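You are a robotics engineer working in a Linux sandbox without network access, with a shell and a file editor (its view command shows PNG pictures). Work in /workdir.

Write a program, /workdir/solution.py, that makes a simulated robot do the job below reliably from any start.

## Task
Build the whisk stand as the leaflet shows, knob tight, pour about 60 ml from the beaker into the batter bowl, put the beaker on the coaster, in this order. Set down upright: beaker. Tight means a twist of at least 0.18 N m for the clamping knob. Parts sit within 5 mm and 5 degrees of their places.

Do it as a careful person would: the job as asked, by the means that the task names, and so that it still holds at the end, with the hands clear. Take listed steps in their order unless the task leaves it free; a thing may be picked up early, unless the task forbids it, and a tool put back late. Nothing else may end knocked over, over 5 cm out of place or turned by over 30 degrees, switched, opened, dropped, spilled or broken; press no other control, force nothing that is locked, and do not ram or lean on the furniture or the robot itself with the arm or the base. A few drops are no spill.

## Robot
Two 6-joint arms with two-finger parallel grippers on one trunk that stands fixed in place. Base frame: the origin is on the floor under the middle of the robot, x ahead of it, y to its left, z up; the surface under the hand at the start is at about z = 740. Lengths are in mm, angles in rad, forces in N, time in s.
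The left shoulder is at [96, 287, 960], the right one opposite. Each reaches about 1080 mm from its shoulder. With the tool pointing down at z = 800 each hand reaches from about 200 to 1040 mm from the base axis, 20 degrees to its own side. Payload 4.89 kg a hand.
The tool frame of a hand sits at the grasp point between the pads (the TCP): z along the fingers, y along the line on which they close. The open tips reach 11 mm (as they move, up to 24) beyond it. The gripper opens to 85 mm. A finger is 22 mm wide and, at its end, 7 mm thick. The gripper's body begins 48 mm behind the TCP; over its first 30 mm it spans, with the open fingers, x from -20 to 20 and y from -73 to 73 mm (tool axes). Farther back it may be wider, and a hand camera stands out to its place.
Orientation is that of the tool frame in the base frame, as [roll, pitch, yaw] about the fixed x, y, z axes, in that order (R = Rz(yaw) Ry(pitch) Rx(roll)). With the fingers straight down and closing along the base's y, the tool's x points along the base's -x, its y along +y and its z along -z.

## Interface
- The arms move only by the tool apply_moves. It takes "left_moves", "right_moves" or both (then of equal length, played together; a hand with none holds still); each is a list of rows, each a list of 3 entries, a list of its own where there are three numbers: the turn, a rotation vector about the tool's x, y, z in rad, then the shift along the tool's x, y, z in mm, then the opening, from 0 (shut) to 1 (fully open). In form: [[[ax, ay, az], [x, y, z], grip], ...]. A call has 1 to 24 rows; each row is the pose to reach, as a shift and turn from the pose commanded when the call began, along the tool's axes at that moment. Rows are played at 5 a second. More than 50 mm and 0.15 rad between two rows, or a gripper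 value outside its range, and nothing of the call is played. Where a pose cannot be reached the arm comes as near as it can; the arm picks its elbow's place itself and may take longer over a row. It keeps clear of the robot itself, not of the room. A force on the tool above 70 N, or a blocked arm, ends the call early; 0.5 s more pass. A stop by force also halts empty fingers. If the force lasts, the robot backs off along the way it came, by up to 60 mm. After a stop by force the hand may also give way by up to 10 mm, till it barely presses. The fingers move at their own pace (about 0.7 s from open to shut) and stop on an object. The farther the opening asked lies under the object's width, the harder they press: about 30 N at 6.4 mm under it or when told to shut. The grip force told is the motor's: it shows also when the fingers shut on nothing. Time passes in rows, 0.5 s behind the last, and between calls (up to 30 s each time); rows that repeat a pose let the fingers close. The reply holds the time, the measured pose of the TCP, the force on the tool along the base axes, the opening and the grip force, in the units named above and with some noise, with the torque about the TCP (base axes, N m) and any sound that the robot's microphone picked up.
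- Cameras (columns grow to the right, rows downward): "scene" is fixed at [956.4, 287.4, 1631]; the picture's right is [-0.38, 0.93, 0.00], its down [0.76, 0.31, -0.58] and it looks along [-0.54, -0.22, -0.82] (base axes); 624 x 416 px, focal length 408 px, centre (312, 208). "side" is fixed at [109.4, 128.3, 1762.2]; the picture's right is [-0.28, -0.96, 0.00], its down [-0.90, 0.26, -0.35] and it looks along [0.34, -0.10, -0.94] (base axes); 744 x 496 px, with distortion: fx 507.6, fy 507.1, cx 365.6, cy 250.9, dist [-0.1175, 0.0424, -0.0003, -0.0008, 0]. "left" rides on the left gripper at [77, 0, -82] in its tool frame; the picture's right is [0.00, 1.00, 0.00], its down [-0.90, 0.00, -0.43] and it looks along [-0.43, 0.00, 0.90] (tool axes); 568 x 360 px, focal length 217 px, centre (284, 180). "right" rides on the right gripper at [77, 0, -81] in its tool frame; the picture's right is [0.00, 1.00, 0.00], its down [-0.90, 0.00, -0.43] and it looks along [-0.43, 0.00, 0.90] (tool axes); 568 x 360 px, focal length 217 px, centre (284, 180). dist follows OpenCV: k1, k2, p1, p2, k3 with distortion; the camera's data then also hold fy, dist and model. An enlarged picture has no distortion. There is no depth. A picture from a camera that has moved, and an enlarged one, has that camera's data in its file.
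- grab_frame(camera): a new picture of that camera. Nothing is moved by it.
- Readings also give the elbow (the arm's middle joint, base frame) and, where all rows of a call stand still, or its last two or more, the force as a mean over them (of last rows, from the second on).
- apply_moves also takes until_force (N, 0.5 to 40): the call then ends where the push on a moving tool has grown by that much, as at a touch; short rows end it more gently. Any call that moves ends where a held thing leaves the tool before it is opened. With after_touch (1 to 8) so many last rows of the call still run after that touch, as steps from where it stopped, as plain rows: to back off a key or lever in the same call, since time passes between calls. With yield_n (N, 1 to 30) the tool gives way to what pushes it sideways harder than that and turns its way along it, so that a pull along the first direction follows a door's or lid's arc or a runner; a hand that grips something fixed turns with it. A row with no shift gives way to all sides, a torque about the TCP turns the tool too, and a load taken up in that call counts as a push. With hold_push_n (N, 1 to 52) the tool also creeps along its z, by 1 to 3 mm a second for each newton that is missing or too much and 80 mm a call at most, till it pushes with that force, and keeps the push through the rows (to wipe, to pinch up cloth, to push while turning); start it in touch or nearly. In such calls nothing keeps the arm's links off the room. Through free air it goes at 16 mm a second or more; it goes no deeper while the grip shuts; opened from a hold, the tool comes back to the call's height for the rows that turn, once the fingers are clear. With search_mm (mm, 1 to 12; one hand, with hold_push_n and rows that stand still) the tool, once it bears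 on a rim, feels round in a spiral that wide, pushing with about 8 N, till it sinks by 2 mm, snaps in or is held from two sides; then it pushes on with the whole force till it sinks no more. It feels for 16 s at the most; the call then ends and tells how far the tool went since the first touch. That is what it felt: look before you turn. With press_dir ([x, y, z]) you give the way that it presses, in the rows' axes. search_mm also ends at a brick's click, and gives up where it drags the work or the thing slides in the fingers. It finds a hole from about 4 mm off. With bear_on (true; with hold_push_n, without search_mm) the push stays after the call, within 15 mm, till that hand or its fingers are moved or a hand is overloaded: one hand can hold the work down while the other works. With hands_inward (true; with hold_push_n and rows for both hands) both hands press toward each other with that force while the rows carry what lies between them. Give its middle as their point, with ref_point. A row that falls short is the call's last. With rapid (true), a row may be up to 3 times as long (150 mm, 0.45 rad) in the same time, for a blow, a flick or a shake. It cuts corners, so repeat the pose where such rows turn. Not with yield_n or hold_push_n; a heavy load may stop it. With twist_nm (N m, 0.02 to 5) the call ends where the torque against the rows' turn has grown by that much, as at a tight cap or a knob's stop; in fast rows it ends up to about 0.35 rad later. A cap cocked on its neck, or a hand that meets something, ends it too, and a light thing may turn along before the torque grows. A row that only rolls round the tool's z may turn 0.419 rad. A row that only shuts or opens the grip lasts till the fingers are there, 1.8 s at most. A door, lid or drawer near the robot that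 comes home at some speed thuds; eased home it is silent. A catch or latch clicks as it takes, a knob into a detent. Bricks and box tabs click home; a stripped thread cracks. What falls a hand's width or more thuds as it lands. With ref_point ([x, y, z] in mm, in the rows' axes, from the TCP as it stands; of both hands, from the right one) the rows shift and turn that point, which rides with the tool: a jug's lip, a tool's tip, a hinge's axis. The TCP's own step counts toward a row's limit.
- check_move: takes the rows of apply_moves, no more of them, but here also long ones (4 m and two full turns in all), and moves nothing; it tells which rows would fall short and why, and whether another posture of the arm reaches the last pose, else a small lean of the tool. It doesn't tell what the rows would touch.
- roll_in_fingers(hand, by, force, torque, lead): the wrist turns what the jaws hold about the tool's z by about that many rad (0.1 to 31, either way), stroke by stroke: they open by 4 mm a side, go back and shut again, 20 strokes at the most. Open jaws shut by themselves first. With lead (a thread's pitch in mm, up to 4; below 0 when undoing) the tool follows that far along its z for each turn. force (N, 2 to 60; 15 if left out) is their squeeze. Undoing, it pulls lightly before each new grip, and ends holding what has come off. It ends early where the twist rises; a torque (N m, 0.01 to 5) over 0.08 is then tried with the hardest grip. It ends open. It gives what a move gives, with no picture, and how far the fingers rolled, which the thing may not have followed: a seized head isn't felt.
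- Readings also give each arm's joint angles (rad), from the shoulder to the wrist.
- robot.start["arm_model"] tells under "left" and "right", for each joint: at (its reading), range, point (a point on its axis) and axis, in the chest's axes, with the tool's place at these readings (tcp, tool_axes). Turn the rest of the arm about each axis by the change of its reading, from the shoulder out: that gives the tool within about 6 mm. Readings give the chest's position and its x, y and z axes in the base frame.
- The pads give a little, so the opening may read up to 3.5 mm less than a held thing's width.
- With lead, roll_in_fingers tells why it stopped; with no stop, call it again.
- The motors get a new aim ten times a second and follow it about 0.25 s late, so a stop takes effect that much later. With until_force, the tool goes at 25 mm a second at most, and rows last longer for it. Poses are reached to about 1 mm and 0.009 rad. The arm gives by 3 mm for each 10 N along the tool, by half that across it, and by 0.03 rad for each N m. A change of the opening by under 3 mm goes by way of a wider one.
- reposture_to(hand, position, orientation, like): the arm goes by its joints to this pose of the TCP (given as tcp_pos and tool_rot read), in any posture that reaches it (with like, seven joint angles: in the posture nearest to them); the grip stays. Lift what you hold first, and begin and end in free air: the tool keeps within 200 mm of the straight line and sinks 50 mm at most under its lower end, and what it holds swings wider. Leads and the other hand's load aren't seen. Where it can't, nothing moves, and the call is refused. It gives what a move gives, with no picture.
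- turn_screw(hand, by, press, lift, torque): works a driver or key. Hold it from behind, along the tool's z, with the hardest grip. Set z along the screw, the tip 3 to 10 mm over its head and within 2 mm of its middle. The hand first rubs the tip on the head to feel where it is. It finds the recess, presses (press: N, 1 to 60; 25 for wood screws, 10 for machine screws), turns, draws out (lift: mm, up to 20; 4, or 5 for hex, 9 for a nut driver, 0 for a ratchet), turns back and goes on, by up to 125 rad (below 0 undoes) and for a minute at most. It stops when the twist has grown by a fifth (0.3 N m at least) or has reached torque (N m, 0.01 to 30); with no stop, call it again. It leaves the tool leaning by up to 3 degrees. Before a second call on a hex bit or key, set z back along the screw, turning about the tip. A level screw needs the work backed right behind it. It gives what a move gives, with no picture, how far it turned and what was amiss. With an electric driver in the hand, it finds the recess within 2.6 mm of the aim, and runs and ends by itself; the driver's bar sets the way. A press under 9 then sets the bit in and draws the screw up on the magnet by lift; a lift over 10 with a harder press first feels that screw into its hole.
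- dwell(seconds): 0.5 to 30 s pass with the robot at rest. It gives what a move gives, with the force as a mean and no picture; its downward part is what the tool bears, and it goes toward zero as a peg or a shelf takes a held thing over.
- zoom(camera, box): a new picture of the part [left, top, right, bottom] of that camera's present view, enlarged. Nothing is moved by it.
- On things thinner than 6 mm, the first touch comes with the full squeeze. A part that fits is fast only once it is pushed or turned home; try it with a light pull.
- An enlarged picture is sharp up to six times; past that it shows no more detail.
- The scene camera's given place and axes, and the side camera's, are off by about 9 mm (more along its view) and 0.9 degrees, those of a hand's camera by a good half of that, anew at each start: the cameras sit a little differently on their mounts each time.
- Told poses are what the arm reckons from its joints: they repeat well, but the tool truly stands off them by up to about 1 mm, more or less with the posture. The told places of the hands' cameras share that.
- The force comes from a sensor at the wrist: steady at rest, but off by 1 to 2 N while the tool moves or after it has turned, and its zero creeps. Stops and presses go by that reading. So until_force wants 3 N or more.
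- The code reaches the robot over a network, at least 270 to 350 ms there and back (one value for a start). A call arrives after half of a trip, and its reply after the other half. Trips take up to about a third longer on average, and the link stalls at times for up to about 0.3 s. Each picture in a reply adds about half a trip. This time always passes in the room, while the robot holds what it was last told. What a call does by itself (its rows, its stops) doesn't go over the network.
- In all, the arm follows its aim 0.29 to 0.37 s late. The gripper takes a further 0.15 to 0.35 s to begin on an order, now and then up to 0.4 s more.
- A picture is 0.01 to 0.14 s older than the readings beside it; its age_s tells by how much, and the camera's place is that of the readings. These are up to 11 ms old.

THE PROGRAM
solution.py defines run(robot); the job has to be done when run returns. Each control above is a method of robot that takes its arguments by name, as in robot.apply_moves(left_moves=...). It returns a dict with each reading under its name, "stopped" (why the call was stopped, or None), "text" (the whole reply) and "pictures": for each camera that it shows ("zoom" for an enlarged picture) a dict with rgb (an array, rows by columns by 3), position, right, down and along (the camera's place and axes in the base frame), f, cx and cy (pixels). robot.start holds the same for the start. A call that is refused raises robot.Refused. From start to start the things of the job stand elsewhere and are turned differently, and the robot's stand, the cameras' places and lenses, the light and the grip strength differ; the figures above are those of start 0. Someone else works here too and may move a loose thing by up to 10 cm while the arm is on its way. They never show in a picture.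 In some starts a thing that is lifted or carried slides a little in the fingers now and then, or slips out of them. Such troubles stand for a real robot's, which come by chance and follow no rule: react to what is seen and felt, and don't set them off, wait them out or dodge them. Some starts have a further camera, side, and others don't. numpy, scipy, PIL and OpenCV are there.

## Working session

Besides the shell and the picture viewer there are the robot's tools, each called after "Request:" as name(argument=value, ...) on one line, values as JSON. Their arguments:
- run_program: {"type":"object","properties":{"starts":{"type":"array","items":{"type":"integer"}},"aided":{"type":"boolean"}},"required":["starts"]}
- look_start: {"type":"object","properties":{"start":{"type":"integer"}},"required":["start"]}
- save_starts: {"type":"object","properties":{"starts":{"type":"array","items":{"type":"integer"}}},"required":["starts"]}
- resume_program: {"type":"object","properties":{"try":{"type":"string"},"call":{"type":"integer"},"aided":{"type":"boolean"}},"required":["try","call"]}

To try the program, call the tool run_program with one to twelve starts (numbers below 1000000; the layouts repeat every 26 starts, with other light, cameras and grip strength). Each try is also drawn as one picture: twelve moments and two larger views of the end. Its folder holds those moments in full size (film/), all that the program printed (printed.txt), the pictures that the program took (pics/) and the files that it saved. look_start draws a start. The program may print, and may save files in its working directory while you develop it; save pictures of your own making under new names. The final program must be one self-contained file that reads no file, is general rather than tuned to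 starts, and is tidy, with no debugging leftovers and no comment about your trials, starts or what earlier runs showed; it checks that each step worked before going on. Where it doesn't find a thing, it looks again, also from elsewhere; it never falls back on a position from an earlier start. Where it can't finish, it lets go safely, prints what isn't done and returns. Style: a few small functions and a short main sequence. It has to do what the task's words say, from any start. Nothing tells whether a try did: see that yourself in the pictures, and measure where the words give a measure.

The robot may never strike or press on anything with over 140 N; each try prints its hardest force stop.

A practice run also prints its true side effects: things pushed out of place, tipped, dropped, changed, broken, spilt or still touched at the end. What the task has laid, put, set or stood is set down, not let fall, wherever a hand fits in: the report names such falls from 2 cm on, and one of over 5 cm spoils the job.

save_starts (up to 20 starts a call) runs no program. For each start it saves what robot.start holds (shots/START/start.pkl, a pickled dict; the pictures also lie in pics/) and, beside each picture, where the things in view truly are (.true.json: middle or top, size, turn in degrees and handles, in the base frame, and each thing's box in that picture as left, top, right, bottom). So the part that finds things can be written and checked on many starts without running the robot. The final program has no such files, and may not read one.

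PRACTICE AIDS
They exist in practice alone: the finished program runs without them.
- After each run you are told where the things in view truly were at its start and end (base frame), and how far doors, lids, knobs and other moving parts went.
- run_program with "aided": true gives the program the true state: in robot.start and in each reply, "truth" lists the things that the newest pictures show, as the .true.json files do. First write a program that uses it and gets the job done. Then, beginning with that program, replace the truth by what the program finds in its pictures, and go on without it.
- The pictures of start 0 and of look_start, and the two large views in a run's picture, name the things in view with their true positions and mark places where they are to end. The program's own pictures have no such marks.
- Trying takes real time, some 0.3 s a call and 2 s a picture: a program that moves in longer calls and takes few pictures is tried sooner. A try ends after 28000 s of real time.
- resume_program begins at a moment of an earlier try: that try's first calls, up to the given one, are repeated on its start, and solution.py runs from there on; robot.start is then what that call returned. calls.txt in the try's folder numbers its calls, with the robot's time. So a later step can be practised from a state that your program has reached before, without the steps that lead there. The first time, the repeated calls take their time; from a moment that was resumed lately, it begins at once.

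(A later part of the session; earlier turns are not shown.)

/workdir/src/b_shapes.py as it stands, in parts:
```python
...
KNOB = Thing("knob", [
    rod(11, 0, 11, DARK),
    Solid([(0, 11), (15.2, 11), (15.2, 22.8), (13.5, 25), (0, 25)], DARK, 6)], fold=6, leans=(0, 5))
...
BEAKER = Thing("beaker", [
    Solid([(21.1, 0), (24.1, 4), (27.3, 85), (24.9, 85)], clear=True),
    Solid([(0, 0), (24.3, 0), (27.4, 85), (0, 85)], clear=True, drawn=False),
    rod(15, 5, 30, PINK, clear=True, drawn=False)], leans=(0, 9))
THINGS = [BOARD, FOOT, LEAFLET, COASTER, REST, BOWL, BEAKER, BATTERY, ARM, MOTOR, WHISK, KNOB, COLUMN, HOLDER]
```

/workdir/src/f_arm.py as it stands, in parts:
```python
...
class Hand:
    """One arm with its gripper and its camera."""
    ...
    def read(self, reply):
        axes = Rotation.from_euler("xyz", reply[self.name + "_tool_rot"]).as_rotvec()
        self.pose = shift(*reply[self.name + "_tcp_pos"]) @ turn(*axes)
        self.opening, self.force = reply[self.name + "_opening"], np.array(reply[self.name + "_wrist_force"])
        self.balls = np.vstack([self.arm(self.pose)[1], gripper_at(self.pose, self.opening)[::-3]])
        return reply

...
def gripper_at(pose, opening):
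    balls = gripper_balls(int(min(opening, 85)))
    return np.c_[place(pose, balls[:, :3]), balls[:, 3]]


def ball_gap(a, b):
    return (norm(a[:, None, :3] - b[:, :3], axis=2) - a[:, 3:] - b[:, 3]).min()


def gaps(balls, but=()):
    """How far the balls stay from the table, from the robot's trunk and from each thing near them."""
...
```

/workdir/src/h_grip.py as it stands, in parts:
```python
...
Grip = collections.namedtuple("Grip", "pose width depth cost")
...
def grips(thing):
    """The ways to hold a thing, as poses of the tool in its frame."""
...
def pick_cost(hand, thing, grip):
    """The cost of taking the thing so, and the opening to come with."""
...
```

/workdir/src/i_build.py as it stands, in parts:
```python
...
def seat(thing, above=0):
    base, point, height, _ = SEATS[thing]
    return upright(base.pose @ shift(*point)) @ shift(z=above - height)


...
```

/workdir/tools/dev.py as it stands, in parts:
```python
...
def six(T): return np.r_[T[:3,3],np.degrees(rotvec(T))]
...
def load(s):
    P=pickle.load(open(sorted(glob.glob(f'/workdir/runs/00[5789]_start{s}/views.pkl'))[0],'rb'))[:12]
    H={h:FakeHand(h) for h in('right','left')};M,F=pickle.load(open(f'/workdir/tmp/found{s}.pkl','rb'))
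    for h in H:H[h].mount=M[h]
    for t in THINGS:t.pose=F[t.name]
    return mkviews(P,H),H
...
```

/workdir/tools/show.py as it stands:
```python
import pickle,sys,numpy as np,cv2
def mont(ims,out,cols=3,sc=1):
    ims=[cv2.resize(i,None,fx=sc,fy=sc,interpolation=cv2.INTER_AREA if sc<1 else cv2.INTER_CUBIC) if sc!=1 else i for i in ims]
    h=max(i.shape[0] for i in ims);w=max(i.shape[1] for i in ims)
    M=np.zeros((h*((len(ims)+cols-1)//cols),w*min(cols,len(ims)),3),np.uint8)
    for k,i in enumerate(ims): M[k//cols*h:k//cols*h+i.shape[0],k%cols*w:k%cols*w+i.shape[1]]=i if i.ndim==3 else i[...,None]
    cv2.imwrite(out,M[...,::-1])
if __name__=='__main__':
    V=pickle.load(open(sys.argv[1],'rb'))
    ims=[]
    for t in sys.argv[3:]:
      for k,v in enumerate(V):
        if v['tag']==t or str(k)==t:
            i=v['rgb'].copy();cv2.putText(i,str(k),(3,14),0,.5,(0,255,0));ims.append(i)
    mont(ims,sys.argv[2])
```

```bash
cd /workdir && cat src/h_grip.py src/i_build.py src/j_pour.py src/z_main.py; cat tmp/e1.py; cat tools/hooks.py tools/mk.sh tools/dev.py tools/v.py tools/ed.py
```

```text
# ---------------------------------------------------------------- gripping

Grip = collections.namedtuple("Grip", "pose width depth cost")

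# Where the pads meet each thing: point, width, how far the tips reach past it, tilts off its axis, cost.
PINCHES = {
    COLUMN: [((0, 0, 129), 14, 7, [0], 0), ((0, 0, 78), 20, 2.5, [45, 60], 0.3),
             ((0, 0, 55), 20, 4, [60, 75], 1)],
    BOWL: [((0, 70.5, 64), 4.4, 11, [0], 0)],
    ARM: [((-3, 0, 11), 34, 7, [0], 0), ((-45, 0, 11), 24, 7, [0], 0.7)],
    KNOB: [((0, 0, 18), 31, 8, [0], 0)],
    WHISK: [((0, 0, 135), 51.8, 9, [0], 0), ((0, 0, 136), 51.8, 5, [30, 45, 60], 0.3)],
    MOTOR: [((0, 0, 86), 48, 13, [0], 0), ((0, 0, 60), 48, 10, [45, 60], 0.3)],
    BATTERY: [((0, 0, 26), 46.6, 11, [0, 25, 45], 0)],
    BEAKER: [((0, 0, 62), 53, 20, [52, 60], 0)]}


def grips(thing):
    """The ways to hold a thing, as poses of the tool in its frame."""
    sky = np.arctan2(thing.pose[2, 1], thing.pose[2, 0])
    headings = around(max(thing.fold, 2)) if thing.fold else sky + around(24)
    for point, width, depth, tilts, cost in PINCHES[thing]:
        for heading, tilt in itertools.product(headings, rad(tilts)):
            for flip in around(2 if (tilt and thing is not BEAKER) or thing is BOWL else 1):
                lean = turn(x=-0.18) if thing is BOWL else turn(y=-tilt)
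                spot = shift(*point) @ turn(z=heading) if thing is ARM else turn(z=heading) @ shift(*point)
                yield Grip(spot @ lean @ turn(z=flip) @ DOWN @ shift(z=depth - tip_z(width)), width, depth, cost)


def pick_cost(hand, thing, grip):
    """The cost of taking the thing so, and the opening to come with."""
    pose = thing.pose @ grip.pose
    if pose[2, 2] > -0.3:
        return np.inf, 0
    shut = strain(hand, pose, grip.width, [thing])
    best = np.inf, 0
    for spare in (26, 16, 9) if shut < np.inf else ():
        opening = grip.width + spare
        way = max(strain(hand, shift(z=z) @ pose, opening, [] if z else [thing]) for z in (0, 18, 50))
        best = min(best, (grip.cost + max(shut, way) + 10 / spare, opening))
    return best


def choose(hands, thing, next_cost):
    """The best hand, grip and opening, with what next_cost(hand, grip) plans after the pick."""
    picks = [(*pick_cost(hand, thing, grip), hand, grip) for hand in hands for grip in grips(thing)]
    least, best = np.inf, None
    for cost, opening, hand, grip in sorted(picks, key=lambda pick: pick[0]):
        if cost + 0.5 < least:
            more, plan = next_cost(hand, grip)
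            if cost + more < least:
                least, best = cost + more, (hand, grip, opening, plan)
    if not best:
        raise Trouble(f"no hand can take the {thing.name}")
    return best


def place_cost(thing, goal):
    """Plans how the thing is turned at its goal."""
    def cost(hand, grip):
        return min((strain(hand, goal @ turn(z=heading) @ grip.pose, grip.width + 18, [thing]), heading)
                   for heading in around(thing.fold or 12))
    return cost


def close_view(hand, thing):
    return hand.look(place(thing.pose, thing.skin))


def best_fit(thing, views, slack, frame):
    """The best of several fits that begin a little off the thing's pose."""
    nudges = np.diag(np.minimum(slack, [2, 2, 2, 0, 0.05, 0]))
    nudges = [0 * nudges[0]] + [sign * nudge for nudge in nudges if nudge.max() > 0.04 for sign in (-1, 1)]
    starts = [frame @ step(nudge) @ inv(frame) @ thing.pose for nudge in nudges]
    poses = [fit(thing, start, views, slack, (3, 2, 1.2, 0.8), frame) for start in starts]
    poses.append(fit(thing, thing.pose, views, slack, (12, 9, 6, 4, 3, 2, 1.2, 0.8), frame))
    return max(poses, key=lambda pose: likeness(thing, pose, views))


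def refit(thing, views, slack=None):
    """Corrects the thing's pose, and tells whether the views show it there."""
    pose = best_fit(thing, views, slack or thing.slack, shift(*thing.centre))
    there = likeness(thing, pose, views[-1:]) > LIKE_ENOUGH
    if there:
        thing.pose = pose
    return there


def hover(hand, pose, offset):
    """Goes to that offset from the pose, or as little higher as there is room."""
    for extra in range(0, 200, 40):
        spot = shift(*offset + extra * UP) @ pose
        if room_at(hand, spot) > 26:
            return travel(hand, spot)


def pick(hand, thing, grip, opening):
    park(hand.other)
    hand.grip, views = 1.0, []
    for side in (-80, 80):
        pose = thing.pose @ grip.pose
        hover(hand, pose, side * unit(pose[:3, 1] * [1, 1, 0]) + 90 * UP)
        views.append(close_view(hand, thing))
    if not refit(thing, views):
        raise Trouble(f"the {thing.name} is not where it was")
    hand.grip = min(opening / 85, 1.0)
    travel(hand, shift(z=45) @ thing.pose @ grip.pose)
    if not refit(thing, views + [close_view(hand, thing)]):
        raise Trouble(f"the {thing.name} is not where it was")
    if hand.go(thing.pose @ grip.pose, until_force=8)["stopped"]:
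        raise Trouble(f"the hand met something on its way to the {thing.name}")
    hand.open_to(0)
    if not -5 < hand.opening - grip.width < 4 or hand.opening < 0.6:
        raise Trouble(f"the hand missed the {thing.name}")
    hold = inv(hand.pose) @ thing.pose
    hand.held, hand.hold = thing, shift(y=(inv(grip.pose) - hold)[1, 3]) @ hold
    hand.go(shift(z=30) @ hand.pose, 12)


def check_hold(hand, grip):
    """Sees how the thing sits in the fingers now."""
    thing = hand.held
    thing.pose = hand.pose @ hand.hold
    view = close_view(hand, thing)
    pads = hand.pose @ shift(z=tip_z(grip.width) - grip.depth)
    thing.pose = best_fit(thing, [view], RIM_HELD if thing is BOWL else PINCHED, pads)
    hand.hold = inv(hand.pose) @ thing.pose
    return likeness(thing, thing.pose, [view])


# ---------------------------------------------------------------- building the stand

# What each part rests on and where, how high up on the part that is, and how deep it goes in.
Seat = collections.namedtuple("Seat", "base point height depth")
SEATS = {
    COLUMN: Seat(FOOT, (SOCKET_X, 0, 16), 0, 36), BOWL: Seat(FOOT, (SEAT_X, 0, 16), 0, 5),
    ARM: Seat(COLUMN, (0, 0, 120), 0, 30), KNOB: Seat(ARM, (0, 0, 20), 0, 10),
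    WHISK: Seat(ARM, (RING_X, 0, 20), 122, 122), MOTOR: Seat(WHISK, (0, 0, 144), 0, 12),
    BATTERY: Seat(MOTOR, (0, 0, 100), 0, 12)}


def seat(thing, above=0):
    base, point, height, _ = SEATS[thing]
    return upright(base.pose @ shift(*point)) @ shift(z=above - height)


def vantage(hand):
    """A pose near the held thing's seat from which the camera sees that seat past the thing."""
    thing = hand.held
    base, _, _, depth = SEATS[thing]
    mouth = place(seat(thing, depth + 2), [(20 * np.cos(a), 20 * np.sin(a), 0) for a in around(12)])
    over = seat(thing, depth + 32) @ inv(hand.hold)

    def cost(pose):
        thing.pose, hand.wide.told = pose @ hand.hold, pose @ hand.bracket
        u, v = (hand.wide.project(mouth)[0] / hand.wide.centre).T
        seen = (abs(u - 1) < 0.9) & (abs(v - 0.6) < 0.55) & base.shows(base.pose, mouth, hand.wide.pose[:3, 3])
        return norm(pose - over) / 100 - 5 * seen.mean() + strain(hand, pose, hand.opening, [thing])

    offsets = [(r * np.cos(a), r * np.sin(a)) for r in (40, 70, 120) for a in around(8)]
    poses = sorted((shift(*offset) @ over for offset in offsets), key=cost)
    return next((pose for pose in poses if room_at(hand, pose) > 15), over)


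def align(hand, grip):
    thing = hand.held
    base, _, _, depth = SEATS[thing]
    travel(hand, vantage(hand))
    check_hold(hand, grip)
    if not refit(base, [close_view(hand, base)], SETTLED):
        raise Trouble(f"the {base.name} is not where it was")
    hand.go(seat(thing, depth + 25) @ inv(hand.hold))
    hand.go(seat(thing, depth + 4) @ inv(hand.hold), 10)


def bring(hands, thing):
    hand, grip, opening, heading = choose(hands, thing, place_cost(thing, seat(thing)))
    pick(hand, thing, grip, opening)
    hand.hold = hand.hold @ turn(z=-heading)
    align(hand, grip)
    return hand, grip


# ---------------------------------------------------------------- pouring

def pouring(plan, tilt):
    """The beaker's pose, tipped that far with its lip over the bowl."""
    bearing, aim, spin = plan
    lip = shift(-46, 0, 75.5 + np.interp(tilt, rad([0, 20, 40, 75]), [105, 92, 52, 26]))
    frame = shift(*BOWL.pose[:3, 3]) @ turn(*rotvec(FOOT.pose)) @ turn(z=bearing) @ lip @ turn(z=aim)
    return frame @ turn(y=tilt) @ shift(-26, 0, -85) @ turn(z=spin)


def pour_cost():
    """Plans from which side the beaker is tipped, and which way it is turned for that."""
    def clear(way):
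        skins = [place(pouring((*way, 0), tilt), BEAKER.skin) for tilt in rad([0, 20, 40, 60, 92])]
        return np.maximum(0, 20 - gaps(np.pad(np.vstack(skins), ((0, 0), (0, 1))), [BEAKER, BOWL]).min()) / 4

    ways = {way: clear(way) + abs(way[1]) for way in itertools.product(rad(np.arange(-100, 101, 25)), rad([-30, 0, 30]))}
    known = {}

    def cost(hand, grip):
        facing = np.arctan2(grip.pose[1, 2], grip.pose[0, 2])
        tool, key = turn(z=-facing) @ grip.pose, (hand, *grip.pose[2].round(2))
        if key not in known:
            plans = [(*way, spin) for way in ways if ways[way] < 3 for spin in rad([-90, 90])]
            known[key] = min((ways[plan[:2]] + max(strain(hand, pouring(plan, tilt) @ tool, grip.width, [BEAKER])
                                                   for tilt in rad([0, 45, 92])), plan) for plan in plans)
        more, (bearing, aim, spin) = known[key]
        return more, (bearing, aim, spin - facing)
    return cost


def run(robot):
    pass
def trial(robot):
    hands=restore(robot,'012_start0',180)
    KNOB.pose=seat(KNOB)
    hand,grip,opening,plan=choose(hands,BEAKER,pour_cost())
    o=Hand.open_to;Hand.open_to=lambda s,w:o(s,w or 49.5)
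    pick(hand,BEAKER,grip,opening)
    check_hold(hand,grip)
    tool=lambda t:pouring(plan,rad(t))@inv(hand.hold)
    travel(hand,tool(0))
    check_hold(hand,grip)
    for top in (70,75,80,85):
        hand.play([tool(t) for t in list(range(5,50,5))+list(np.linspace(50,top,12))])
        robot.dwell(seconds=3)
        hand.look();log(robot.truth['beaker'])
        hand.play([tool(t) for t in range(top,-1,-5)])
        close_view(hand,BEAKER);robot.dwell(seconds=3)
        check_hold(hand,grip)


# ================= development hooks
import pickle, time, os, traceback, glob
np.set_printoptions(precision=2, suppress=True, linewidth=200)
cv2.setNumThreads(1)
def six(T): return np.r_[T[:3,3],np.degrees(rotvec(T))]
NAMES={'board':'yellow backdrop board','leaflet':'whisk stand leaflet','column rest':'column rest','whisk holder':'whisk holder','coaster':'coaster','foot':'whisk stand foot','column':'steel column','bowl':'batter bowl','holder arm':'holder arm','knob':'clamping knob','whisk':'geared whisk','motor':'blender motor','battery':'battery pack','beaker':'beaker'}
class Spy:
    def __init__(s,robot): s.r=robot;s.n=0;s.start=robot.start;s.Refused=robot.Refused;s.truth={};s.clock=robot.start.get('clock',0);s.hands=None;s.last={}
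    def __getattr__(s,name):
        def call(**k):
            s.dump()
            r=getattr(s.r,name)(**k);s.n+=1
            if 'clock' in r: s.clock=r['clock'];s.last={a:b for a,b in r.items() if a not in('pictures','truth')}
            T=r.get('truth')
            if T:
                for t in (T['things'] if isinstance(T,dict) and 'things' in T else T): s.truth[t['name']]=t
            if name not in('zoom','grab_frame'):
                h=k.get('hand') or ('left' if 'left_moves' in k else 'right')
                o={a:(np.round(b,2).tolist() if not isinstance(b,(str,bool)) else b) for a,b in k.items() if not a.endswith('moves')}
                txt=' | '.join(l for l in r['text'].splitlines() if not l.startswith(('left_','right_','clock','chest','left joints','right joints')) and l.strip())
                m=k.get(h+'_moves')
                log(f"#{s.n} {s.clock:.0f}s {name[:5]} {h[0]} n={len(m) if m else ''} g={m[-1][2]*85 if m else -1:.0f} {o or ''} p={r.get(h+'_tcp_pos')} F={r.get(h+'_wrist_force')} M={r.get(h+'_moment')} op={r.get(h+'_opening')} {txt[:500]}")
            return r
        return call
    def dump(s):
        if s.hands:
            os.makedirs('state',exist_ok=True)
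            pickle.dump(dict(last=s.last,things={t.name:{k:v for k,v in vars(t).items() if k in('pose','seated','level')} for t in THINGS},hands=[{k:(v.name if k=='held' and v else tuple(v) if isinstance(v,tuple) else v) for k,v in vars(h).items() if k not in('robot','other','wide')} for h in s.hands]),open(f'state/{s.n}.pkl','wb'))
LOG=[]
def log(*a):
    if not LOG: LOG.append(open('log.txt','w'))
    print(*a,file=LOG[0],flush=True)
def err(t):
    g=SPY.truth.get(NAMES[t.name])
    return f"err {t.centre-g['centre']} tilt {np.degrees(angle(t.pose[:3,2],UP)):.1f}/{g['tilt']} yaw {np.degrees(np.arctan2(t.pose[1,0],t.pose[0,0])):.1f}/{g['yaw']}" if g and t.pose is not None else ''
_look=Hand.look
def look(s,points=None):
    v=_look(s,points);os.makedirs('views',exist_ok=True)
    pickle.dump(dict(v.picture,cam=s.name,tool=s.pose,opening=s.opening),open(f'views/{SPY.n}.pkl','wb'));v.n=SPY.n
    return v
Hand.look=look
_vi=View.__init__
def vi(s,picture,hand): _vi(s,picture,hand);s.picture=picture;s.n=0
View.__init__=vi
_fit=best_fit;_like=likeness;QUIET=[0];SHOT=[0]
def best_fit(thing,views,slack,frame):
    p=_fit(thing,views,slack,frame);pose=thing.pose
    if not QUIET[0] and len(views)<6:
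        f=shift(*place(pose,thing.middle)) if frame is None else frame
        old,thing.pose=thing.pose,p
        log(f'   fit {thing.name} v{[v.n for v in views]} like {_like(thing,p,views[-1:]):.2f} moved',six(inv(f)@p@inv(pose)@f),'at',p[:3,3],err(thing));thing.pose=old
        v=views[-1];im=np.clip(v.rgb,0,255).astype(np.uint8)
        for u,w in np.rint(v.project(thing.edges(p,v.pose[:3,3])[0])[0]).astype(int):
            if 0<=u<im.shape[1]-1 and 0<=w<im.shape[0]-1 and v.free[w,u]: im[w:w+2,u:u+2]=(0,255,0)
        cv2.putText(im,str(v.n),(3,14),0,.5,(255,0,0));cv2.imwrite(f'views/{v.n}.jpg',im[...,::-1])
    return p
def wrap(name,quiet=False,show=None):
    if name not in globals(): return
    f=globals()[name]
    def g(*a,**k):
        t=time.process_time();QUIET[0]+=quiet
        try: r=f(*a,**k)
        except Trouble as e: log('!!',name,e);raise
        finally: QUIET[0]-=quiet
        log(f'>> {name}',[x.name for x in a if hasattr(x,'name')],f'cpu {time.process_time()-t:.1f}',show(r,a) if show else '')
        return r
    globals()[name]=g
def shw(ts,views=None): return ''.join(f"\n      {t.name} {None if t.pose is None else six(t.pose)} {'%.2f'%_like(t,t.pose,views) if views and t.pose is not None else ''} {err(t)}" for t in ts)
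wrap('find',True,lambda r,a:shw(a[0],a[1]))
wrap('survey',False,lambda r,a:str([six(h.mount) for h in a[0]]))
wrap('choose',False,lambda r,a:f'{r[0].name} grip {six(r[1].pose)} w {r[1].width} open {r[2]} posture {r[0].posture(a[1].pose@r[1].pose)} plan {r[3]}')
for _n in ('pick','bring','mount','pour','tighten','seek','recover','insert','set_aside','serve'): wrap(_n)
def restore(robot,folder,n):
    S=pickle.load(open(f'/workdir/runs/{folder}/state/{n}.pkl','rb'));now=robot.start
    robot.start=pickle.load(open(f'/workdir/runs/{folder}/start.pkl','rb'));pickle.dump(robot.start,open('start.pkl','wb'))
    hands=[Hand(robot,h['name']) for h in S['hands']];hands[0].other,hands[1].other=hands[::-1]
    for t in THINGS: vars(t).update(S['things'][t.name])
    for h,d in zip(hands,S['hands']):
        vars(h).update(d);h.held={t.name:t for t in THINGS}.get(h.held)
        if d.get('pinch'): h.pinch=Grip(*d['pinch'])
    for h in hands: h.read(S['last'])
    robot.n=n;robot.hands=hands;robot.last=S['last']
    return hands
_hi=Hand.__init__
def hi(s,robot,name):
    _hi(s,robot,name);robot.hands=(robot.hands or [])+[s]
Hand.__init__=hi
_run=run
def run(robot):
    global SPY
    SPY=Spy(robot)
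    if 'arm_model' in robot.start and robot.start.get('clock',1)==0: pickle.dump(dict(robot.start),open('start.pkl','wb'))
    try: globals().get('trial',_run)(SPY)
    except Exception: log(traceback.format_exc());print(traceback.format_exc()[-150:])
    SPY.dump();log('end',SPY.clock,'cpu',time.process_time())
#!/bin/bash
# mk.sh [final | trial.py]
cd /workdir
if [ "$1" = final ]; then cat src/*.py > solution.py; else cat src/*.py tools/hooks.py $1 > solution.py; fi
python3 -c "import runpy;runpy.run_path(\"solution.py\")"
import os
os.environ['OPENBLAS_NUM_THREADS']='1'
import sys,pickle,time,glob,types
sys.path.insert(0,'/workdir/tools')
for _f in sorted(glob.glob('/workdir/src/[a-y]_*.py')): exec(compile(open(_f).read(),_f,'exec'))
from show import mont
from tr import truth
np.set_printoptions(precision=2,suppress=True,linewidth=200)
class FakeHand:
    def __init__(s,n): s.name=n;s.mount=np.eye(4)
def six(T): return np.r_[T[:3,3],np.degrees(rotvec(T))]
def draw(view,pairs,sc=2,crop=False,col=(0,255,0)):
    im=cv2.resize(np.clip(view.rgb,0,255).astype(np.uint8),None,fx=sc,fy=sc,interpolation=cv2.INTER_CUBIC)
    A=[]
    for th,pose in pairs:
        if pose is None: continue
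        p,_=view.project(th.edges(pose,view.pose[:3,3])[0]);p=(p+.5)*sc-.5;A.append(p)
        for u,v in np.rint(p).astype(int):
            if 0<=u<im.shape[1]-1 and 0<=v<im.shape[0]-1: im[v:v+1+(sc>1.5),u:u+1+(sc>1.5)]=col
    if crop:
        A=np.vstack(A);lo=np.maximum(A.min(0)-15,0).astype(int);hi=np.maximum((A.max(0)+15).astype(int),lo+5)
        im=im[lo[1]:hi[1],lo[0]:hi[0]]
        if im.size==0: im=np.zeros((5,5,3),np.uint8)
    return im
NAMES={'board':'yellow backdrop board','leaflet':'whisk stand leaflet','column rest':'column rest','whisk holder':'whisk holder','coaster':'coaster','foot':'whisk stand foot','column':'steel column','bowl':'batter bowl','holder arm':'holder arm','knob':'clamping knob','whisk':'geared whisk','motor':'blender motor','battery':'battery pack','beaker':'beaker'}
def mkviews(P,H):
    V=[]
    for p in P:
        h=H[p['cam']];h.pose=p['tool'];h.opening=p.get('opening',85);V.append(View(p,h))
    return V
def load(s):
    P=pickle.load(open(sorted(glob.glob(f'/workdir/runs/00[5789]_start{s}/views.pkl'))[0],'rb'))[:12]
    H={h:FakeHand(h) for h in('right','left')};M,F=pickle.load(open(f'/workdir/tmp/found{s}.pkl','rb'))
    for h in H:H[h].mount=M[h]
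    for t in THINGS:t.pose=F[t.name]
    return mkviews(P,H),H
def crop(v,c,r=110,n=200):
    (u,w),d=v.project(np.array(c,float));k=r*v.f/d
    return cv2.warpAffine(np.clip(v.rgb,0,255).astype(np.uint8),np.array([[2*k/n,0,u-k],[0,2*k/n,w-k]]),(n,n),flags=cv2.WARP_INVERSE_MAP|cv2.INTER_CUBIC)
def state(run,n):
    S=pickle.load(open(f'/workdir/runs/{run}/state/{n}.pkl','rb'));H={}
    for d in S['hands']: H[d['name']]=h=FakeHand(d['name']);vars(h).update(d)
    for t in THINGS: vars(t).update(S['things'][t.name])
    return H
def rviews(run,ns,H): return mkviews([pickle.load(open(f'/workdir/runs/{run}/views/{n}.pkl','rb')) for n in ns],H)
import sys,glob,cv2,pickle,os
sys.path.insert(0,'/workdir/tools')
from show import mont
I=[]
for a in sys.argv[1:]:
    if 'start' in a: d=glob.glob('/workdir/runs/'+a)[-1];continue
    raw=a.endswith('r');n=a.rstrip('r')
    if not raw and os.path.exists(f'{d}/views/{n}.jpg'): I.append(cv2.imread(f'{d}/views/{n}.jpg')[...,::-1])
    else:
        i=pickle.load(open(f'{d}/views/{n}.pkl','rb'))['rgb'].copy();cv2.putText(i,n,(3,14),0,.5,(255,0,0));I.append(i)
mont(I,'/workdir/tmp/a.png',3 if len(I)!=4 else 2)
def sub(p,*pairs):
    s=open(p).read()
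    for a,b in zip(pairs[::2],pairs[1::2]):
        assert a in s,(p,a)
        s=s.replace(a,b)
    open(p,'w').write(s)
```

```bash
cd /workdir; ls runs; cat tools/tr.py; ls tmp; ls runs/012_start0 runs/014_start0
```

```text
001_start0
004_start0
005_start13
005_start2
005_start3
005_start9
006_start9
007_start0
007_start1
007_start10
007_start11
007_start12
007_start16
007_start17
007_start18
007_start19
007_start4
007_start6
007_start7
008_start0
009_start0
010_start0
011_start0
012_start0
013_start0
014_start0
015_start0
import json,glob,pickle,sys,collections
def truth(s):
    T={}
    for f in sorted(glob.glob(f'/workdir/shots/{s}/pics/*.true.json')):
        for t in json.load(open(f))['things']: T[t['name']]=t
    return T
if __name__=='__main__':
  A=collections.defaultdict(list)
  for s in range(20):
    for n,t in truth(s).items(): A[n].append((s,t))
  for n in A:
    print(n)
    for s,t in A[n]: print('  ',s,[int(x) for x in t.get('centre',[])],[int(x) for x in t.get('size',[])],t.get('yaw'),t.get('tilt'),[int(x) for x in t.get('foot_top_z',[])])
a.png
b.png
c.png
e1.py
found0.pkl
found1.pkl
found10.pkl
found11.pkl
found12.pkl
found13.pkl
found16.pkl
found17.pkl
found18.pkl
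found19.pkl
found2.pkl
found3.pkl
found4.pkl
found6.pkl
found7.pkl
found9.pkl
m1.py
m2.py
m3.py
m4.py
m5.py
mount0.pkl
o1.txt
o2.txt
survey.py
t1.py
t2.py
t3.py
runs/012_start0:
calls.txt
film
film.png
log.txt
pics
printed.txt
solution.py
start.pkl
state
views

runs/014_start0:
calls.txt
film
film.png
log.txt
pics
printed.txt
solution.py
start.pkl
state
views
```

View /workdir/start0/pics/000_scene.png

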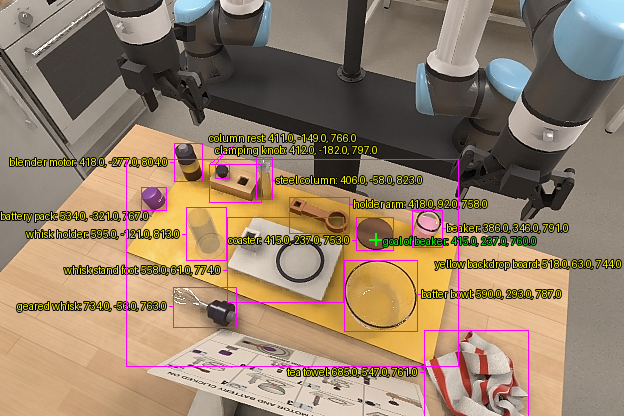

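View /workdir/runs/014_start0/film.png

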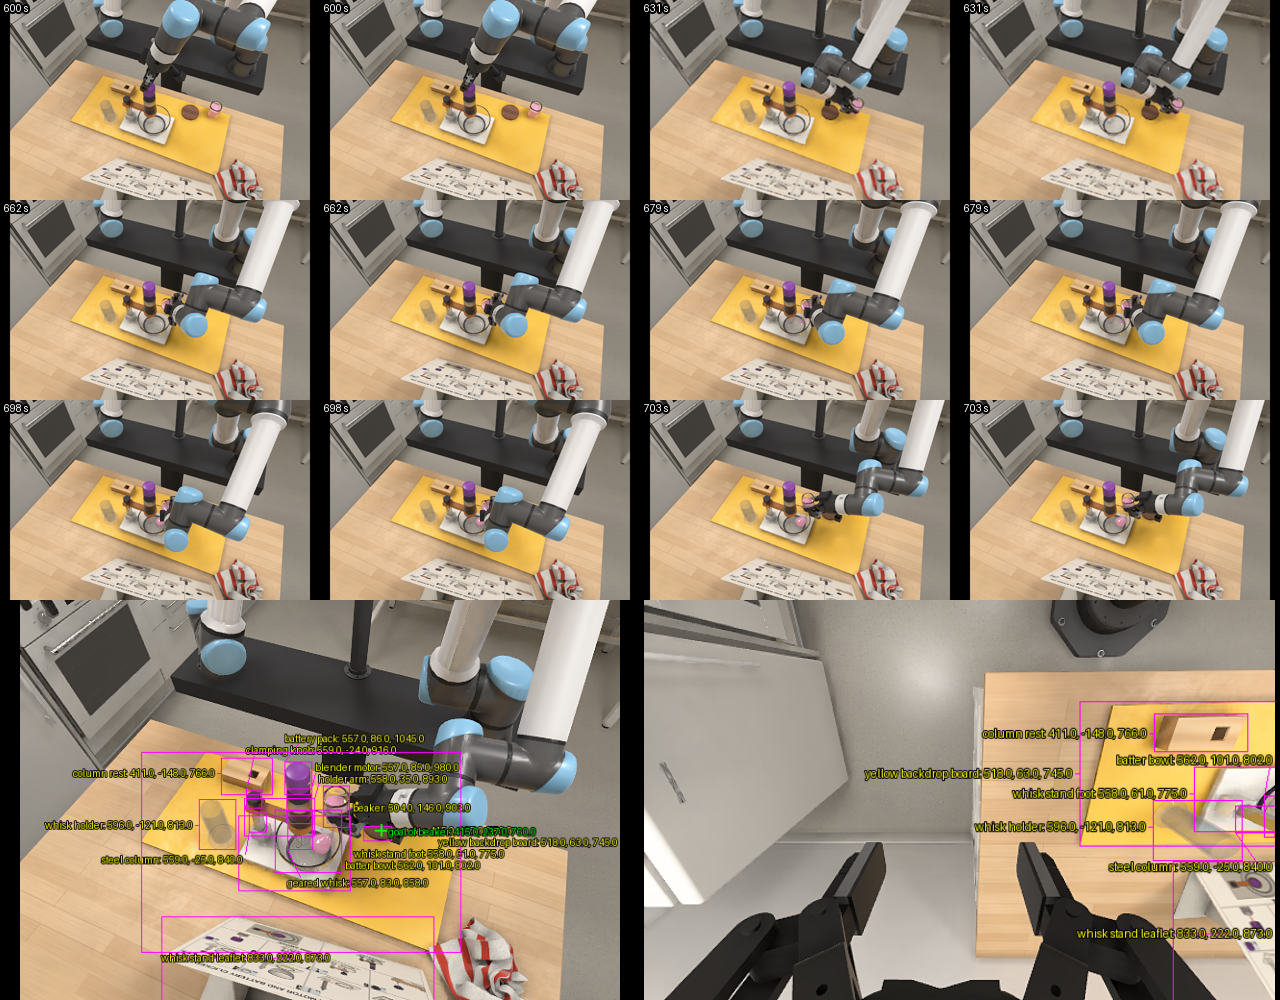

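```bash
cd /workdir && cut -c1-260 runs/014_start0/log.txt | head -70; cut -c1-260 runs/013_start0/log.txt | head -30
```

```text
[385.22 349.78 818.15   0.85   0.19   0.06]
[385.22 349.78 855.47   0.85   0.19   0.06]
[385.22 349.78 874.13   0.85   0.19   0.06]
[389.74 344.73 874.13   0.86   0.14  -5.67]
[394.28 339.56 874.13   0.87   0.1  -11.4 ]
[398.81 334.27 874.13   0.87   0.06 -17.12]
[403.34 328.87 874.13   0.88   0.01 -22.85]
[407.85 323.35 874.13   0.88  -0.03 -28.58]
[412.32 317.72 874.13   0.88  -0.08 -34.31]
[416.75 311.98 874.13   0.88  -0.12 -40.04]
[421.12 306.14 874.13   0.88  -0.17 -45.76]
[425.43 300.21 874.13   0.88  -0.21 -51.49]
#192 634s apply l n=5 g=0  p=[387.8, 338.1, 866.5] F=[0.0, -0.4, -2.4] M=[0.07, 0.02, -0.02] op=52.2 
{'name': 'beaker', 'centre': [386.0, 346.0, 851.0], 'size': [55.0, 54.0, 85.0], 'yaw': 73.0, 'tilt': 0, 'foot_top_z': [808.0, 893.0]}
#194 636s apply l n=5 g=0  p=[387.4, 338.4, 896.5] F=[0.2, -0.2, -2.4] M=[0.05, 0.04, 0.02] op=52.2 
{'name': 'beaker', 'centre': [386.0, 346.0, 881.0], 'size': [55.0, 54.0, 85.0], 'yaw': 73.0, 'tilt': 0, 'foot_top_z': [838.0, 924.0]}
#196 639s apply l n=5 g=0  p=[387.5, 339.1, 926.4] F=[0.7, 0.2, -2.3] M=[0.01, 0.06, 0.07] op=52.2 
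{'name': 'beaker', 'centre': [386.0, 347.0, 910.0], 'size': [55.0, 54.0, 85.0], 'yaw': 73.0, 'tilt': 0, 'foot_top_z': [868.0, 953.0]}
#198 642s apply l n=5 g=0  p=[388.1, 339.1, 956.4] F=[0.3, -0.1, -2.0] M=[0.0, 0.02, 0.0] op=52.2 
{'name': 'beaker', 'centre': [387.0, 347.0, 941.0], 'size': [55.0, 54.0, 85.0], 'yaw': 73.0, 'tilt': 0, 'foot_top_z': [898.0, 983.0]}
#200 648s apply l n=24 g=0  p=[461.9, 223.0, 940.8] F=[0.5, -1.0, -3.0] M=[-0.01, -0.01, 0.2] op=51.1 
#201 652s apply l n=16 g=0  p=[505.3, 154.5, 916.4] F=[0.9, -0.7, -4.3] M=[-0.28, 0.15, 0.05] op=51.1 
#203 658s apply l n=23 g=0  p=[497.8, 161.3, 891.6] F=[1.9, 1.3, -5.2] M=[-0.4, 0.41, 0.14] op=51.1 
#204 661s dwell r n= g=-1 {'seconds': 2} p=[406.6, -599.2, 1148.6] F=[0.2, 1.7, 1.4] M=[-0.3, 0.06, 0.03] op=70.3 
{'name': 'beaker', 'centre': [487.0, 160.0, 879.0], 'size': [55.0, 54.0, 85.0], 'yaw': -130.0, 'tilt': 53, 'foot_top_z': [829.0, 929.0]} {'name': 'batter bowl', 'centre': [562.0, 101.0, 802.0], 'size': [148.0, 148.0, 76.0], 'yaw': -113.0, 'tilt': 0, 'foot_top_
#207 666s apply l n=12 g=0  p=[506.1, 155.4, 916.4] F=[0.8, -0.8, -4.6] M=[-0.3, 0.15, 0.07] op=51.1 
   fit beaker v[208] like 0.45 moved [-1.37 -0.23 -0.33 -0.    3.72  0.03] at [504.56 147.57 861.53] err [ 0.2  -1.15  1.94] tilt 3.8/6 yaw 159.3/-125.0
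{'name': 'beaker', 'centre': [504.0, 146.0, 902.0], 'size': [55.0, 54.0, 85.0], 'yaw': -125.0, 'tilt': 6, 'foot_top_z': [856.0, 949.0]} {'name': 'batter bowl', 'centre': [562.0, 101.0, 802.0], 'size': [148.0, 148.0, 76.0], 'yaw': -113.0, 'tilt': 0, 'foot_top_z
#209 672s apply l n=24 g=0  p=[496.2, 162.5, 890.2] F=[1.9, 1.3, -5.2] M=[-0.41, 0.41, 0.12] op=51.1 
#210 675s apply l n=10 g=0  p=[497.3, 162.9, 889.8] F=[2.0, 1.7, -5.3] M=[-0.41, 0.43, 0.17] op=50.7 
#211 678s dwell r n= g=-1 {'seconds': 2} p=[406.6, -599.2, 1148.6] F=[0.7, 2.1, 0.9] M=[-0.34, 0.12, 0.02] op=70.3 
{'name': 'beaker', 'centre': [487.0, 156.0, 879.0], 'size': [55.0, 54.0, 85.0], 'yaw': -125.0, 'tilt': 59, 'foot_top_z': [833.0, 925.0]} {'name': 'batter bowl', 'centre': [562.0, 101.0, 802.0], 'size': [148.0, 148.0, 76.0], 'yaw': -113.0, 'tilt': 0, 'foot_top_
#214 683s apply l n=14 g=0  p=[506.2, 155.2, 915.6] F=[1.0, -0.7, -4.4] M=[-0.3, 0.14, 0.05] op=50.7 
   fit beaker v[215] like 0.36 moved [-4.    0.09  1.72 -0.02 -4.43  0.02] at [503.39 136.49 864.31] err [-0.27 -2.22  0.68] tilt 4.4/1 yaw 159.4/-125.0
{'name': 'beaker', 'centre': [504.0, 142.0, 906.0], 'size': [55.0, 54.0, 85.0], 'yaw': -125.0, 'tilt': 1, 'foot_top_z': [863.0, 949.0]} {'name': 'batter bowl', 'centre': [562.0, 101.0, 802.0], 'size': [148.0, 148.0, 76.0], 'yaw': -113.0, 'tilt': 0, 'foot_top_z
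#216 689s apply l n=24 g=0  p=[496.7, 166.7, 890.6] F=[2.0, 1.6, -5.1] M=[-0.4, 0.42, 0.17] op=50.7 
#217 694s apply l n=20 g=0  p=[499.5, 164.8, 890.6] F=[2.2, 2.5, -5.5] M=[-0.4, 0.5, 0.3] op=50.7 
#218 697s dwell r n= g=-1 {'seconds': 2} p=[406.6, -599.2, 1148.6] F=[0.2, 1.3, 1.8] M=[-0.23, 0.05, 0.02] op=70.3 
{'name': 'beaker', 'centre': [487.0, 160.0, 880.0], 'size': [55.0, 54.0, 85.0], 'yaw': -130.0, 'tilt': 72, 'foot_top_z': [839.0, 922.0]} {'name': 'batter bowl', 'centre': [562.0, 101.0, 802.0], 'size': [148.0, 148.0, 76.0], 'yaw': -113.0, 'tilt': 0, 'foot_top_
#221 703s apply l n=16 g=0  p=[506.3, 158.5, 914.0] F=[1.0, -0.4, -4.2] M=[-0.3, 0.16, 0.04] op=50.7 
   fit beaker v[222] like 0.40 moved [-0.96  0.   -0.46 -0.04  0.71  0.06] at [504.01 144.09 862.38] err [-0.02 -2.36  1.87] tilt 0.7/3 yaw 159.7/-124.0
{'name': 'beaker', 'centre': [504.0, 146.0, 903.0], 'size': [55.0, 54.0, 85.0], 'yaw': -124.0, 'tilt': 3, 'foot_top_z': [859.0, 948.0]} {'name': 'batter bowl', 'centre': [562.0, 101.0, 802.0], 'size': [148.0, 148.0, 76.0], 'yaw': -113.0, 'tilt': 0, 'foot_top_z
end 702.6 cpu 2.162117589
>> choose ['beaker'] cpu 5.9 left grip [   1.49   -6.96   56.98 -105.42   85.22   54.88] w 52.4 open 78.4 posture [ -0.35 439.98 -12.11   0.64   0.77   2.4 ] plan (np.float64(0.8726646259971648), np.float64(0.0), np.float64(-2.8291138035247965))
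#181 612s apply l n=24 g=85  p=[470.4, 301.2, 1098.2] F=[-0.6, 0.9, 1.3] M=[-0.15, -0.16, -0.18] op=85.1 
#182 616s apply l n=13 g=85  p=[465.0, 355.4, 979.3] F=[-1.2, -0.1, 2.5] M=[-0.24, -0.17, -0.32] op=85.1 
#184 619s apply l n=8 g=85  p=[308.9, 320.0, 899.4] F=[-0.6, 0.2, 2.1] M=[-0.22, -0.1, -0.23] op=85.1 
   fit beaker v[183, 185] like 0.63 moved [ 0.    0.04 -2.56 -0.62  0.72  0.05] at [385.51 344.34 749.36] err [-0.13 -1.22  0.85] tilt 0.8/0 yaw 0.1/73.0
#186 623s apply l n=7 g=78  p=[387.9, 338.2, 851.0] F=[-1.4, 0.1, 2.5] M=[-0.25, -0.2, -0.32] op=78.4 
   fit beaker v[183, 185, 187] like 0.54 moved [ 0.38  0.38  0.    0.41 -0.4   0.  ] at [386.19 345.02 749.36] err [ 0.26 -0.84  0.86] tilt 0.2/0 yaw 0.1/73.0
#188 627s apply l n=4 g=78 {'until_force': 8} p=[388.0, 338.1, 806.8] F=[0.5, -0.1, 0.1] M=[-0.01, 0.05, 0.05] op=78.4 
#189 629s apply l n=2 g=0  p=[388.0, 338.1, 807.0] F=[0.2, -0.5, 0.2] M=[0.02, 0.0, 0.04] op=52.2 
#190 631s apply l n=4 g=0  p=[387.7, 338.4, 836.7] F=[0.3, -0.3, -2.6] M=[0.08, 0.03, 0.0] op=52.2 
>> pick ['left', 'beaker'] cpu 1.0 
   fit beaker v[191] like 0.44 moved [-3.45  0.17  1.86  0.03 -1.09 -0.04] at [385.22 349.78 780.83] err [-0.58  3.12  2.33] tilt 0.9/0 yaw 0.1/73.0
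{'name': 'beaker', 'centre': [386.0, 346.0, 821.0], 'size': [55.0, 54.0, 85.0], 'yaw': 73.0, 'tilt': 0, 'foot_top_z': [778.0, 863.0]} {'name': 'batter bowl', 'centre': [562.0, 101.0, 802.0], 'size': [148.0, 148.0, 76.0], 'yaw': -113.0, 'tilt': 0, 'foot_top_z':
#192 634s apply l n=24 g=0  p=[394.1, 330.1, 930.9] F=[-0.1, -0.5, 0.0] M=[0.03, 0.01, 0.0] op=8.9 stopped in row 7 (left hand): the held thing left the tool; the commanded pose is now the measured one
Traceback (most recent call last):
  File "solution.py", line 1145, in run
    try: globals().get('trial',_run)(SPY)
         ~~~~~~~~~~~~~~~~~~~~~~~~~~~^^^^^
  File "solution.py", line 1155, in trial
    travel(hand,tool(0))
    ~~~~~~^^^^^^^^^^^^^^
  File "solution.py", line 758, in travel
    raise Trouble(f"the {hand.name} arm fell short ({stopped})")
<run_path>.Trouble: the left arm fell short (stopped in row 7 (left hand): the held thing left the tool; the commanded pose is now the measured one)

end 634.0 cpu 7.918669837
```

```bash
cd /workdir && cat >> tools/dev.py <<'EOF'
class FakeRobot:
    def __init__(s,start): s.start=start
def real_hands(run,n):
    S=pickle.load(open(f'/workdir/runs/{run}/state/{n}.pkl','rb'))
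    robot=FakeRobot(pickle.load(open(f'/workdir/runs/{run}/start.pkl','rb')))
    hands=[Hand(robot,h['name']) for h in S['hands']];hands[0].other,hands[1].other=hands[::-1]
    for t in THINGS: vars(t).update(S['things'][t.name])
    for h,d in zip(hands,S['hands']):
        vars(h).update(d);h.held={t.name:t for t in THINGS}.get(h.held)
        if d.get('pinch'): h.pinch=Grip(*d['pinch'])
    for h in hands: h.read(S['last'])
    return hands
EOF
cat > tmp/p1.py <<'EOF'
exec(open('/workdir/tools/dev.py').read())
hands=real_hands('012_start0',180);KNOB.pose=seat(KNOB)
for h in hands:
  for g in grips(BEAKER):
    pose=BEAKER.pose@g.pose
    slack,arm=h.arm(pose);gr=gripper_at(pose,g.width)
    print(h.name,six(g.pose)[:3],pose[:3,2],'camz',(pose@h.bracket)[2,3].round(),'slack %.2f'%slack,'gap %.0f'%gaps(np.vstack([arm,gr]),[BEAKER]).min(),'self %.0f'%ball_gap(arm[:10],gr[-14:]),pick_cost(h,BEAKER,g))
EOF
python3 tmp/p1.py | head -50
```

```text
left [-0.44  0.02 62.35] [ 0.79 -0.04 -0.61] camz 803.0 slack -2.25 gap -102 self -56 (inf, 0)
left [-0.49  0.02 62.28] [ 0.87 -0.04 -0.5 ] camz 788.0 slack -1.76 gap -229 self -75 (inf, 0)
left [-0.44 -0.09 62.35] [ 0.77  0.16 -0.61] camz 803.0 slack -0.51 gap 18 self -91 (inf, 0)
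left [-0.48 -0.1  62.28] [ 0.85  0.18 -0.5 ] camz 788.0 slack -0.74 gap -18 self -72 (inf, 0)
left [-0.4  -0.2  62.35] [ 0.7   0.36 -0.61] camz 804.0 slack -0.03 gap 25 self -21 (inf, 0)
left [-0.44 -0.22 62.28] [ 0.77  0.39 -0.5 ] camz 788.0 slack -0.14 gap -11 self -24 (inf, 0)
left [-0.33 -0.3  62.35] [ 0.59  0.53 -0.61] camz 804.0 slack 0.05 gap 41 self 42 (inf, 0)
left [-0.36 -0.33 62.28] [ 0.65  0.58 -0.5 ] camz 788.0 slack 0.10 gap 9 self 21 (np.float64(6.7174184310674), 79)
left [-0.24 -0.37 62.35] [ 0.43  0.66 -0.61] camz 804.0 slack 0.14 gap 41 self 70 (np.float64(3.1685084443220397), 79)
left [-0.27 -0.41 62.28] [ 0.47  0.73 -0.5 ] camz 788.0 slack 0.17 gap 24 self 58 (np.float64(3.0290873179835005), 79)
left [-0.14 -0.42 62.35] [ 0.25  0.75 -0.61] camz 804.0 slack 0.26 gap 31 self 96 (np.float64(2.1148399098622197), 79)
left [-0.15 -0.47 62.28] [ 0.27  0.82 -0.5 ] camz 788.0 slack 0.29 gap 14 self 87 (np.float64(2.2895915904738735), 79)
left [-0.02 -0.44 62.35] [ 0.04  0.79 -0.62] camz 804.0 slack 0.41 gap 24 self 106 (np.float64(1.721185584398456), 79)
left [-0.02 -0.49 62.28] [ 0.05  0.86 -0.5 ] camz 789.0 slack 0.41 gap 7 self 96 (np.float64(2.334447642136986), 79)
left [ 0.09 -0.44 62.35] [-0.16  0.77 -0.62] camz 804.0 slack 0.54 gap 24 self 108 (np.float64(1.5416511875559338), 79)
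left [ 0.1  -0.48 62.28] [-0.18  0.85 -0.5 ] camz 789.0 slack 0.52 gap 6 self 98 (np.float64(2.1972778829876938), 79)
left [ 0.2  -0.4  62.35] [-0.36  0.7  -0.62] camz 804.0 slack 0.46 gap 24 self 111 (np.float64(1.6564921514441828), 79)
left [ 0.22 -0.44 62.28] [-0.39  0.77 -0.5 ] camz 789.0 slack 0.34 gap 6 self 102 (np.float64(2.8240115633315424), 79)
left [ 0.3  -0.33 62.35] [-0.52  0.58 -0.62] camz 805.0 slack 0.30 gap 29 self 117 (np.float64(1.985636888165528), 79)
left [ 0.33 -0.36 62.28] [-0.58  0.64 -0.5 ] camz 789.0 slack 0.21 gap 11 self 108 (np.float64(2.94069580931949), 79)
left [ 0.37 -0.24 62.35] [-0.66  0.43 -0.62] camz 805.0 slack 0.17 gap 34 self 124 (np.float64(2.7465670496128873), 79)
left [ 0.41 -0.27 62.28] [-0.72  0.47 -0.5 ] camz 789.0 slack 0.10 gap 16 self 116 (np.float64(4.007905909481373), 79)
left [ 0.42 -0.14 62.35] [-0.75  0.24 -0.62] camz 805.0 slack 0.06 gap 34 self 127 (np.float64(6.41313420878149), 79)
left [ 0.47 -0.15 62.28] [-0.82  0.27 -0.5 ] camz 789.0 slack 0.01 gap 16 self 124 (inf, 0)
left [ 0.44 -0.02 62.35] [-0.78  0.04 -0.62] camz 805.0 slack -0.05 gap 34 self 129 (inf, 0)
left [ 0.49 -0.02 62.28] [-0.86  0.04 -0.5 ] camz 789.0 slack -0.07 gap 16 self 127 (inf, 0)
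left [ 0.44  0.09 62.35] [-0.77 -0.17 -0.62] camz 805.0 slack -0.13 gap 34 self 129 (inf, 0)
left [ 0.48  0.1  62.28] [-0.84 -0.18 -0.5 ] camz 789.0 slack -0.14 gap 16 self 128 (inf, 0)
left [ 0.4   0.2  62.35] [-0.7  -0.36 -0.62] camz 805.0 slack -0.03 gap 34 self 129 (inf, 0)
left [ 0.44  0.22 62.28] [-0.77 -0.39 -0.5 ] camz 789.0 slack -0.06 gap 16 self 129 (inf, 0)
left [ 0.33  0.3  62.35] [-0.58 -0.53 -0.62] camz 805.0 slack 0.07 gap 34 self 126 (np.float64(5.558907370373591), 79)
left [ 0.36  0.33 62.28] [-0.64 -0.58 -0.5 ] camz 789.0 slack 0.02 gap 16 self 127 (inf, 0)
left [ 0.24  0.37 62.35] [-0.42 -0.66 -0.62] camz 804.0 slack 0.17 gap 39 self 122 (np.float64(2.736329263322314), 79)
left [ 0.27  0.41 62.28] [-0.47 -0.73 -0.5 ] camz 789.0 slack 0.10 gap 21 self 124 (np.float64(4.019712902451799), 79)
left [ 0.14  0.42 62.35] [-0.24 -0.75 -0.62] camz 804.0 slack 0.29 gap 42 self 119 (np.float64(2.035008207282099), 79)
left [ 0.15  0.47 62.28] [-0.26 -0.82 -0.5 ] camz 789.0 slack 0.19 gap 24 self 120 (np.float64(2.6534934448828866), 79)
left [ 0.02  0.44 62.35] [-0.04 -0.79 -0.62] camz 804.0 slack 0.31 gap 42 self 114 (np.float64(1.9280594334573977), 79)
left [ 0.02  0.49 62.28] [-0.04 -0.87 -0.5 ] camz 789.0 slack 0.30 gap 24 self 116 (np.float64(2.11971829517354), 79)
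left [-0.09  0.44 62.35] [ 0.17 -0.77 -0.61] camz 804.0 slack 0.16 gap 41 self 109 (np.float64(2.7230684987816285), 79)
left [-0.1   0.48 62.28] [ 0.18 -0.85 -0.5 ] camz 788.0 slack 0.19 gap 24 self 111 (np.float64(2.6010781700951147), 79)
left [-0.2   0.4  62.35] [ 0.36 -0.7  -0.61] camz 804.0 slack -0.00 gap 40 self 101 (inf, 0)
left [-0.22  0.44 62.28] [ 0.4  -0.77 -0.5 ] camz 788.0 slack 0.01 gap 23 self 100 (inf, 0)
left [-0.3   0.33 62.35] [ 0.53 -0.58 -0.61] camz 804.0 slack -0.18 gap 41 self 52 (inf, 0)
left [-0.33  0.36 62.28] [ 0.58 -0.64 -0.5 ] camz 788.0 slack -0.18 gap 23 self 45 (inf, 0)
left [-0.37  0.24 62.35] [ 0.67 -0.43 -0.61] camz 804.0 slack -0.34 gap 41 self -2 (inf, 0)
left [-0.41  0.27 62.28] [ 0.73 -0.47 -0.5 ] camz 788.0 slack -0.34 gap 23 self -22 (inf, 0)
left [-0.42  0.14 62.35] [ 0.75 -0.24 -0.61] camz 803.0 slack -0.98 gap -238 self -49 (inf, 0)
left [-0.47  0.15 62.28] [ 0.83 -0.27 -0.5 ] camz 788.0 slack -0.76 gap -195 self -73 (inf, 0)
right [-0.44  0.02 62.35] [ 0.79 -0.04 -0.61] camz 803.0 slack 0.49 gap -70 self 105 (inf, 0)
right [-0.49  0.02 62.28] [ 0.87 -0.04 -0.5 ] camz 787.0 slack 0.36 gap -79 self 95 (inf, 0)Exception ignored on flushing sys.stdout:
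BrokenPipeError: [Errno 32] Broken pipe
```

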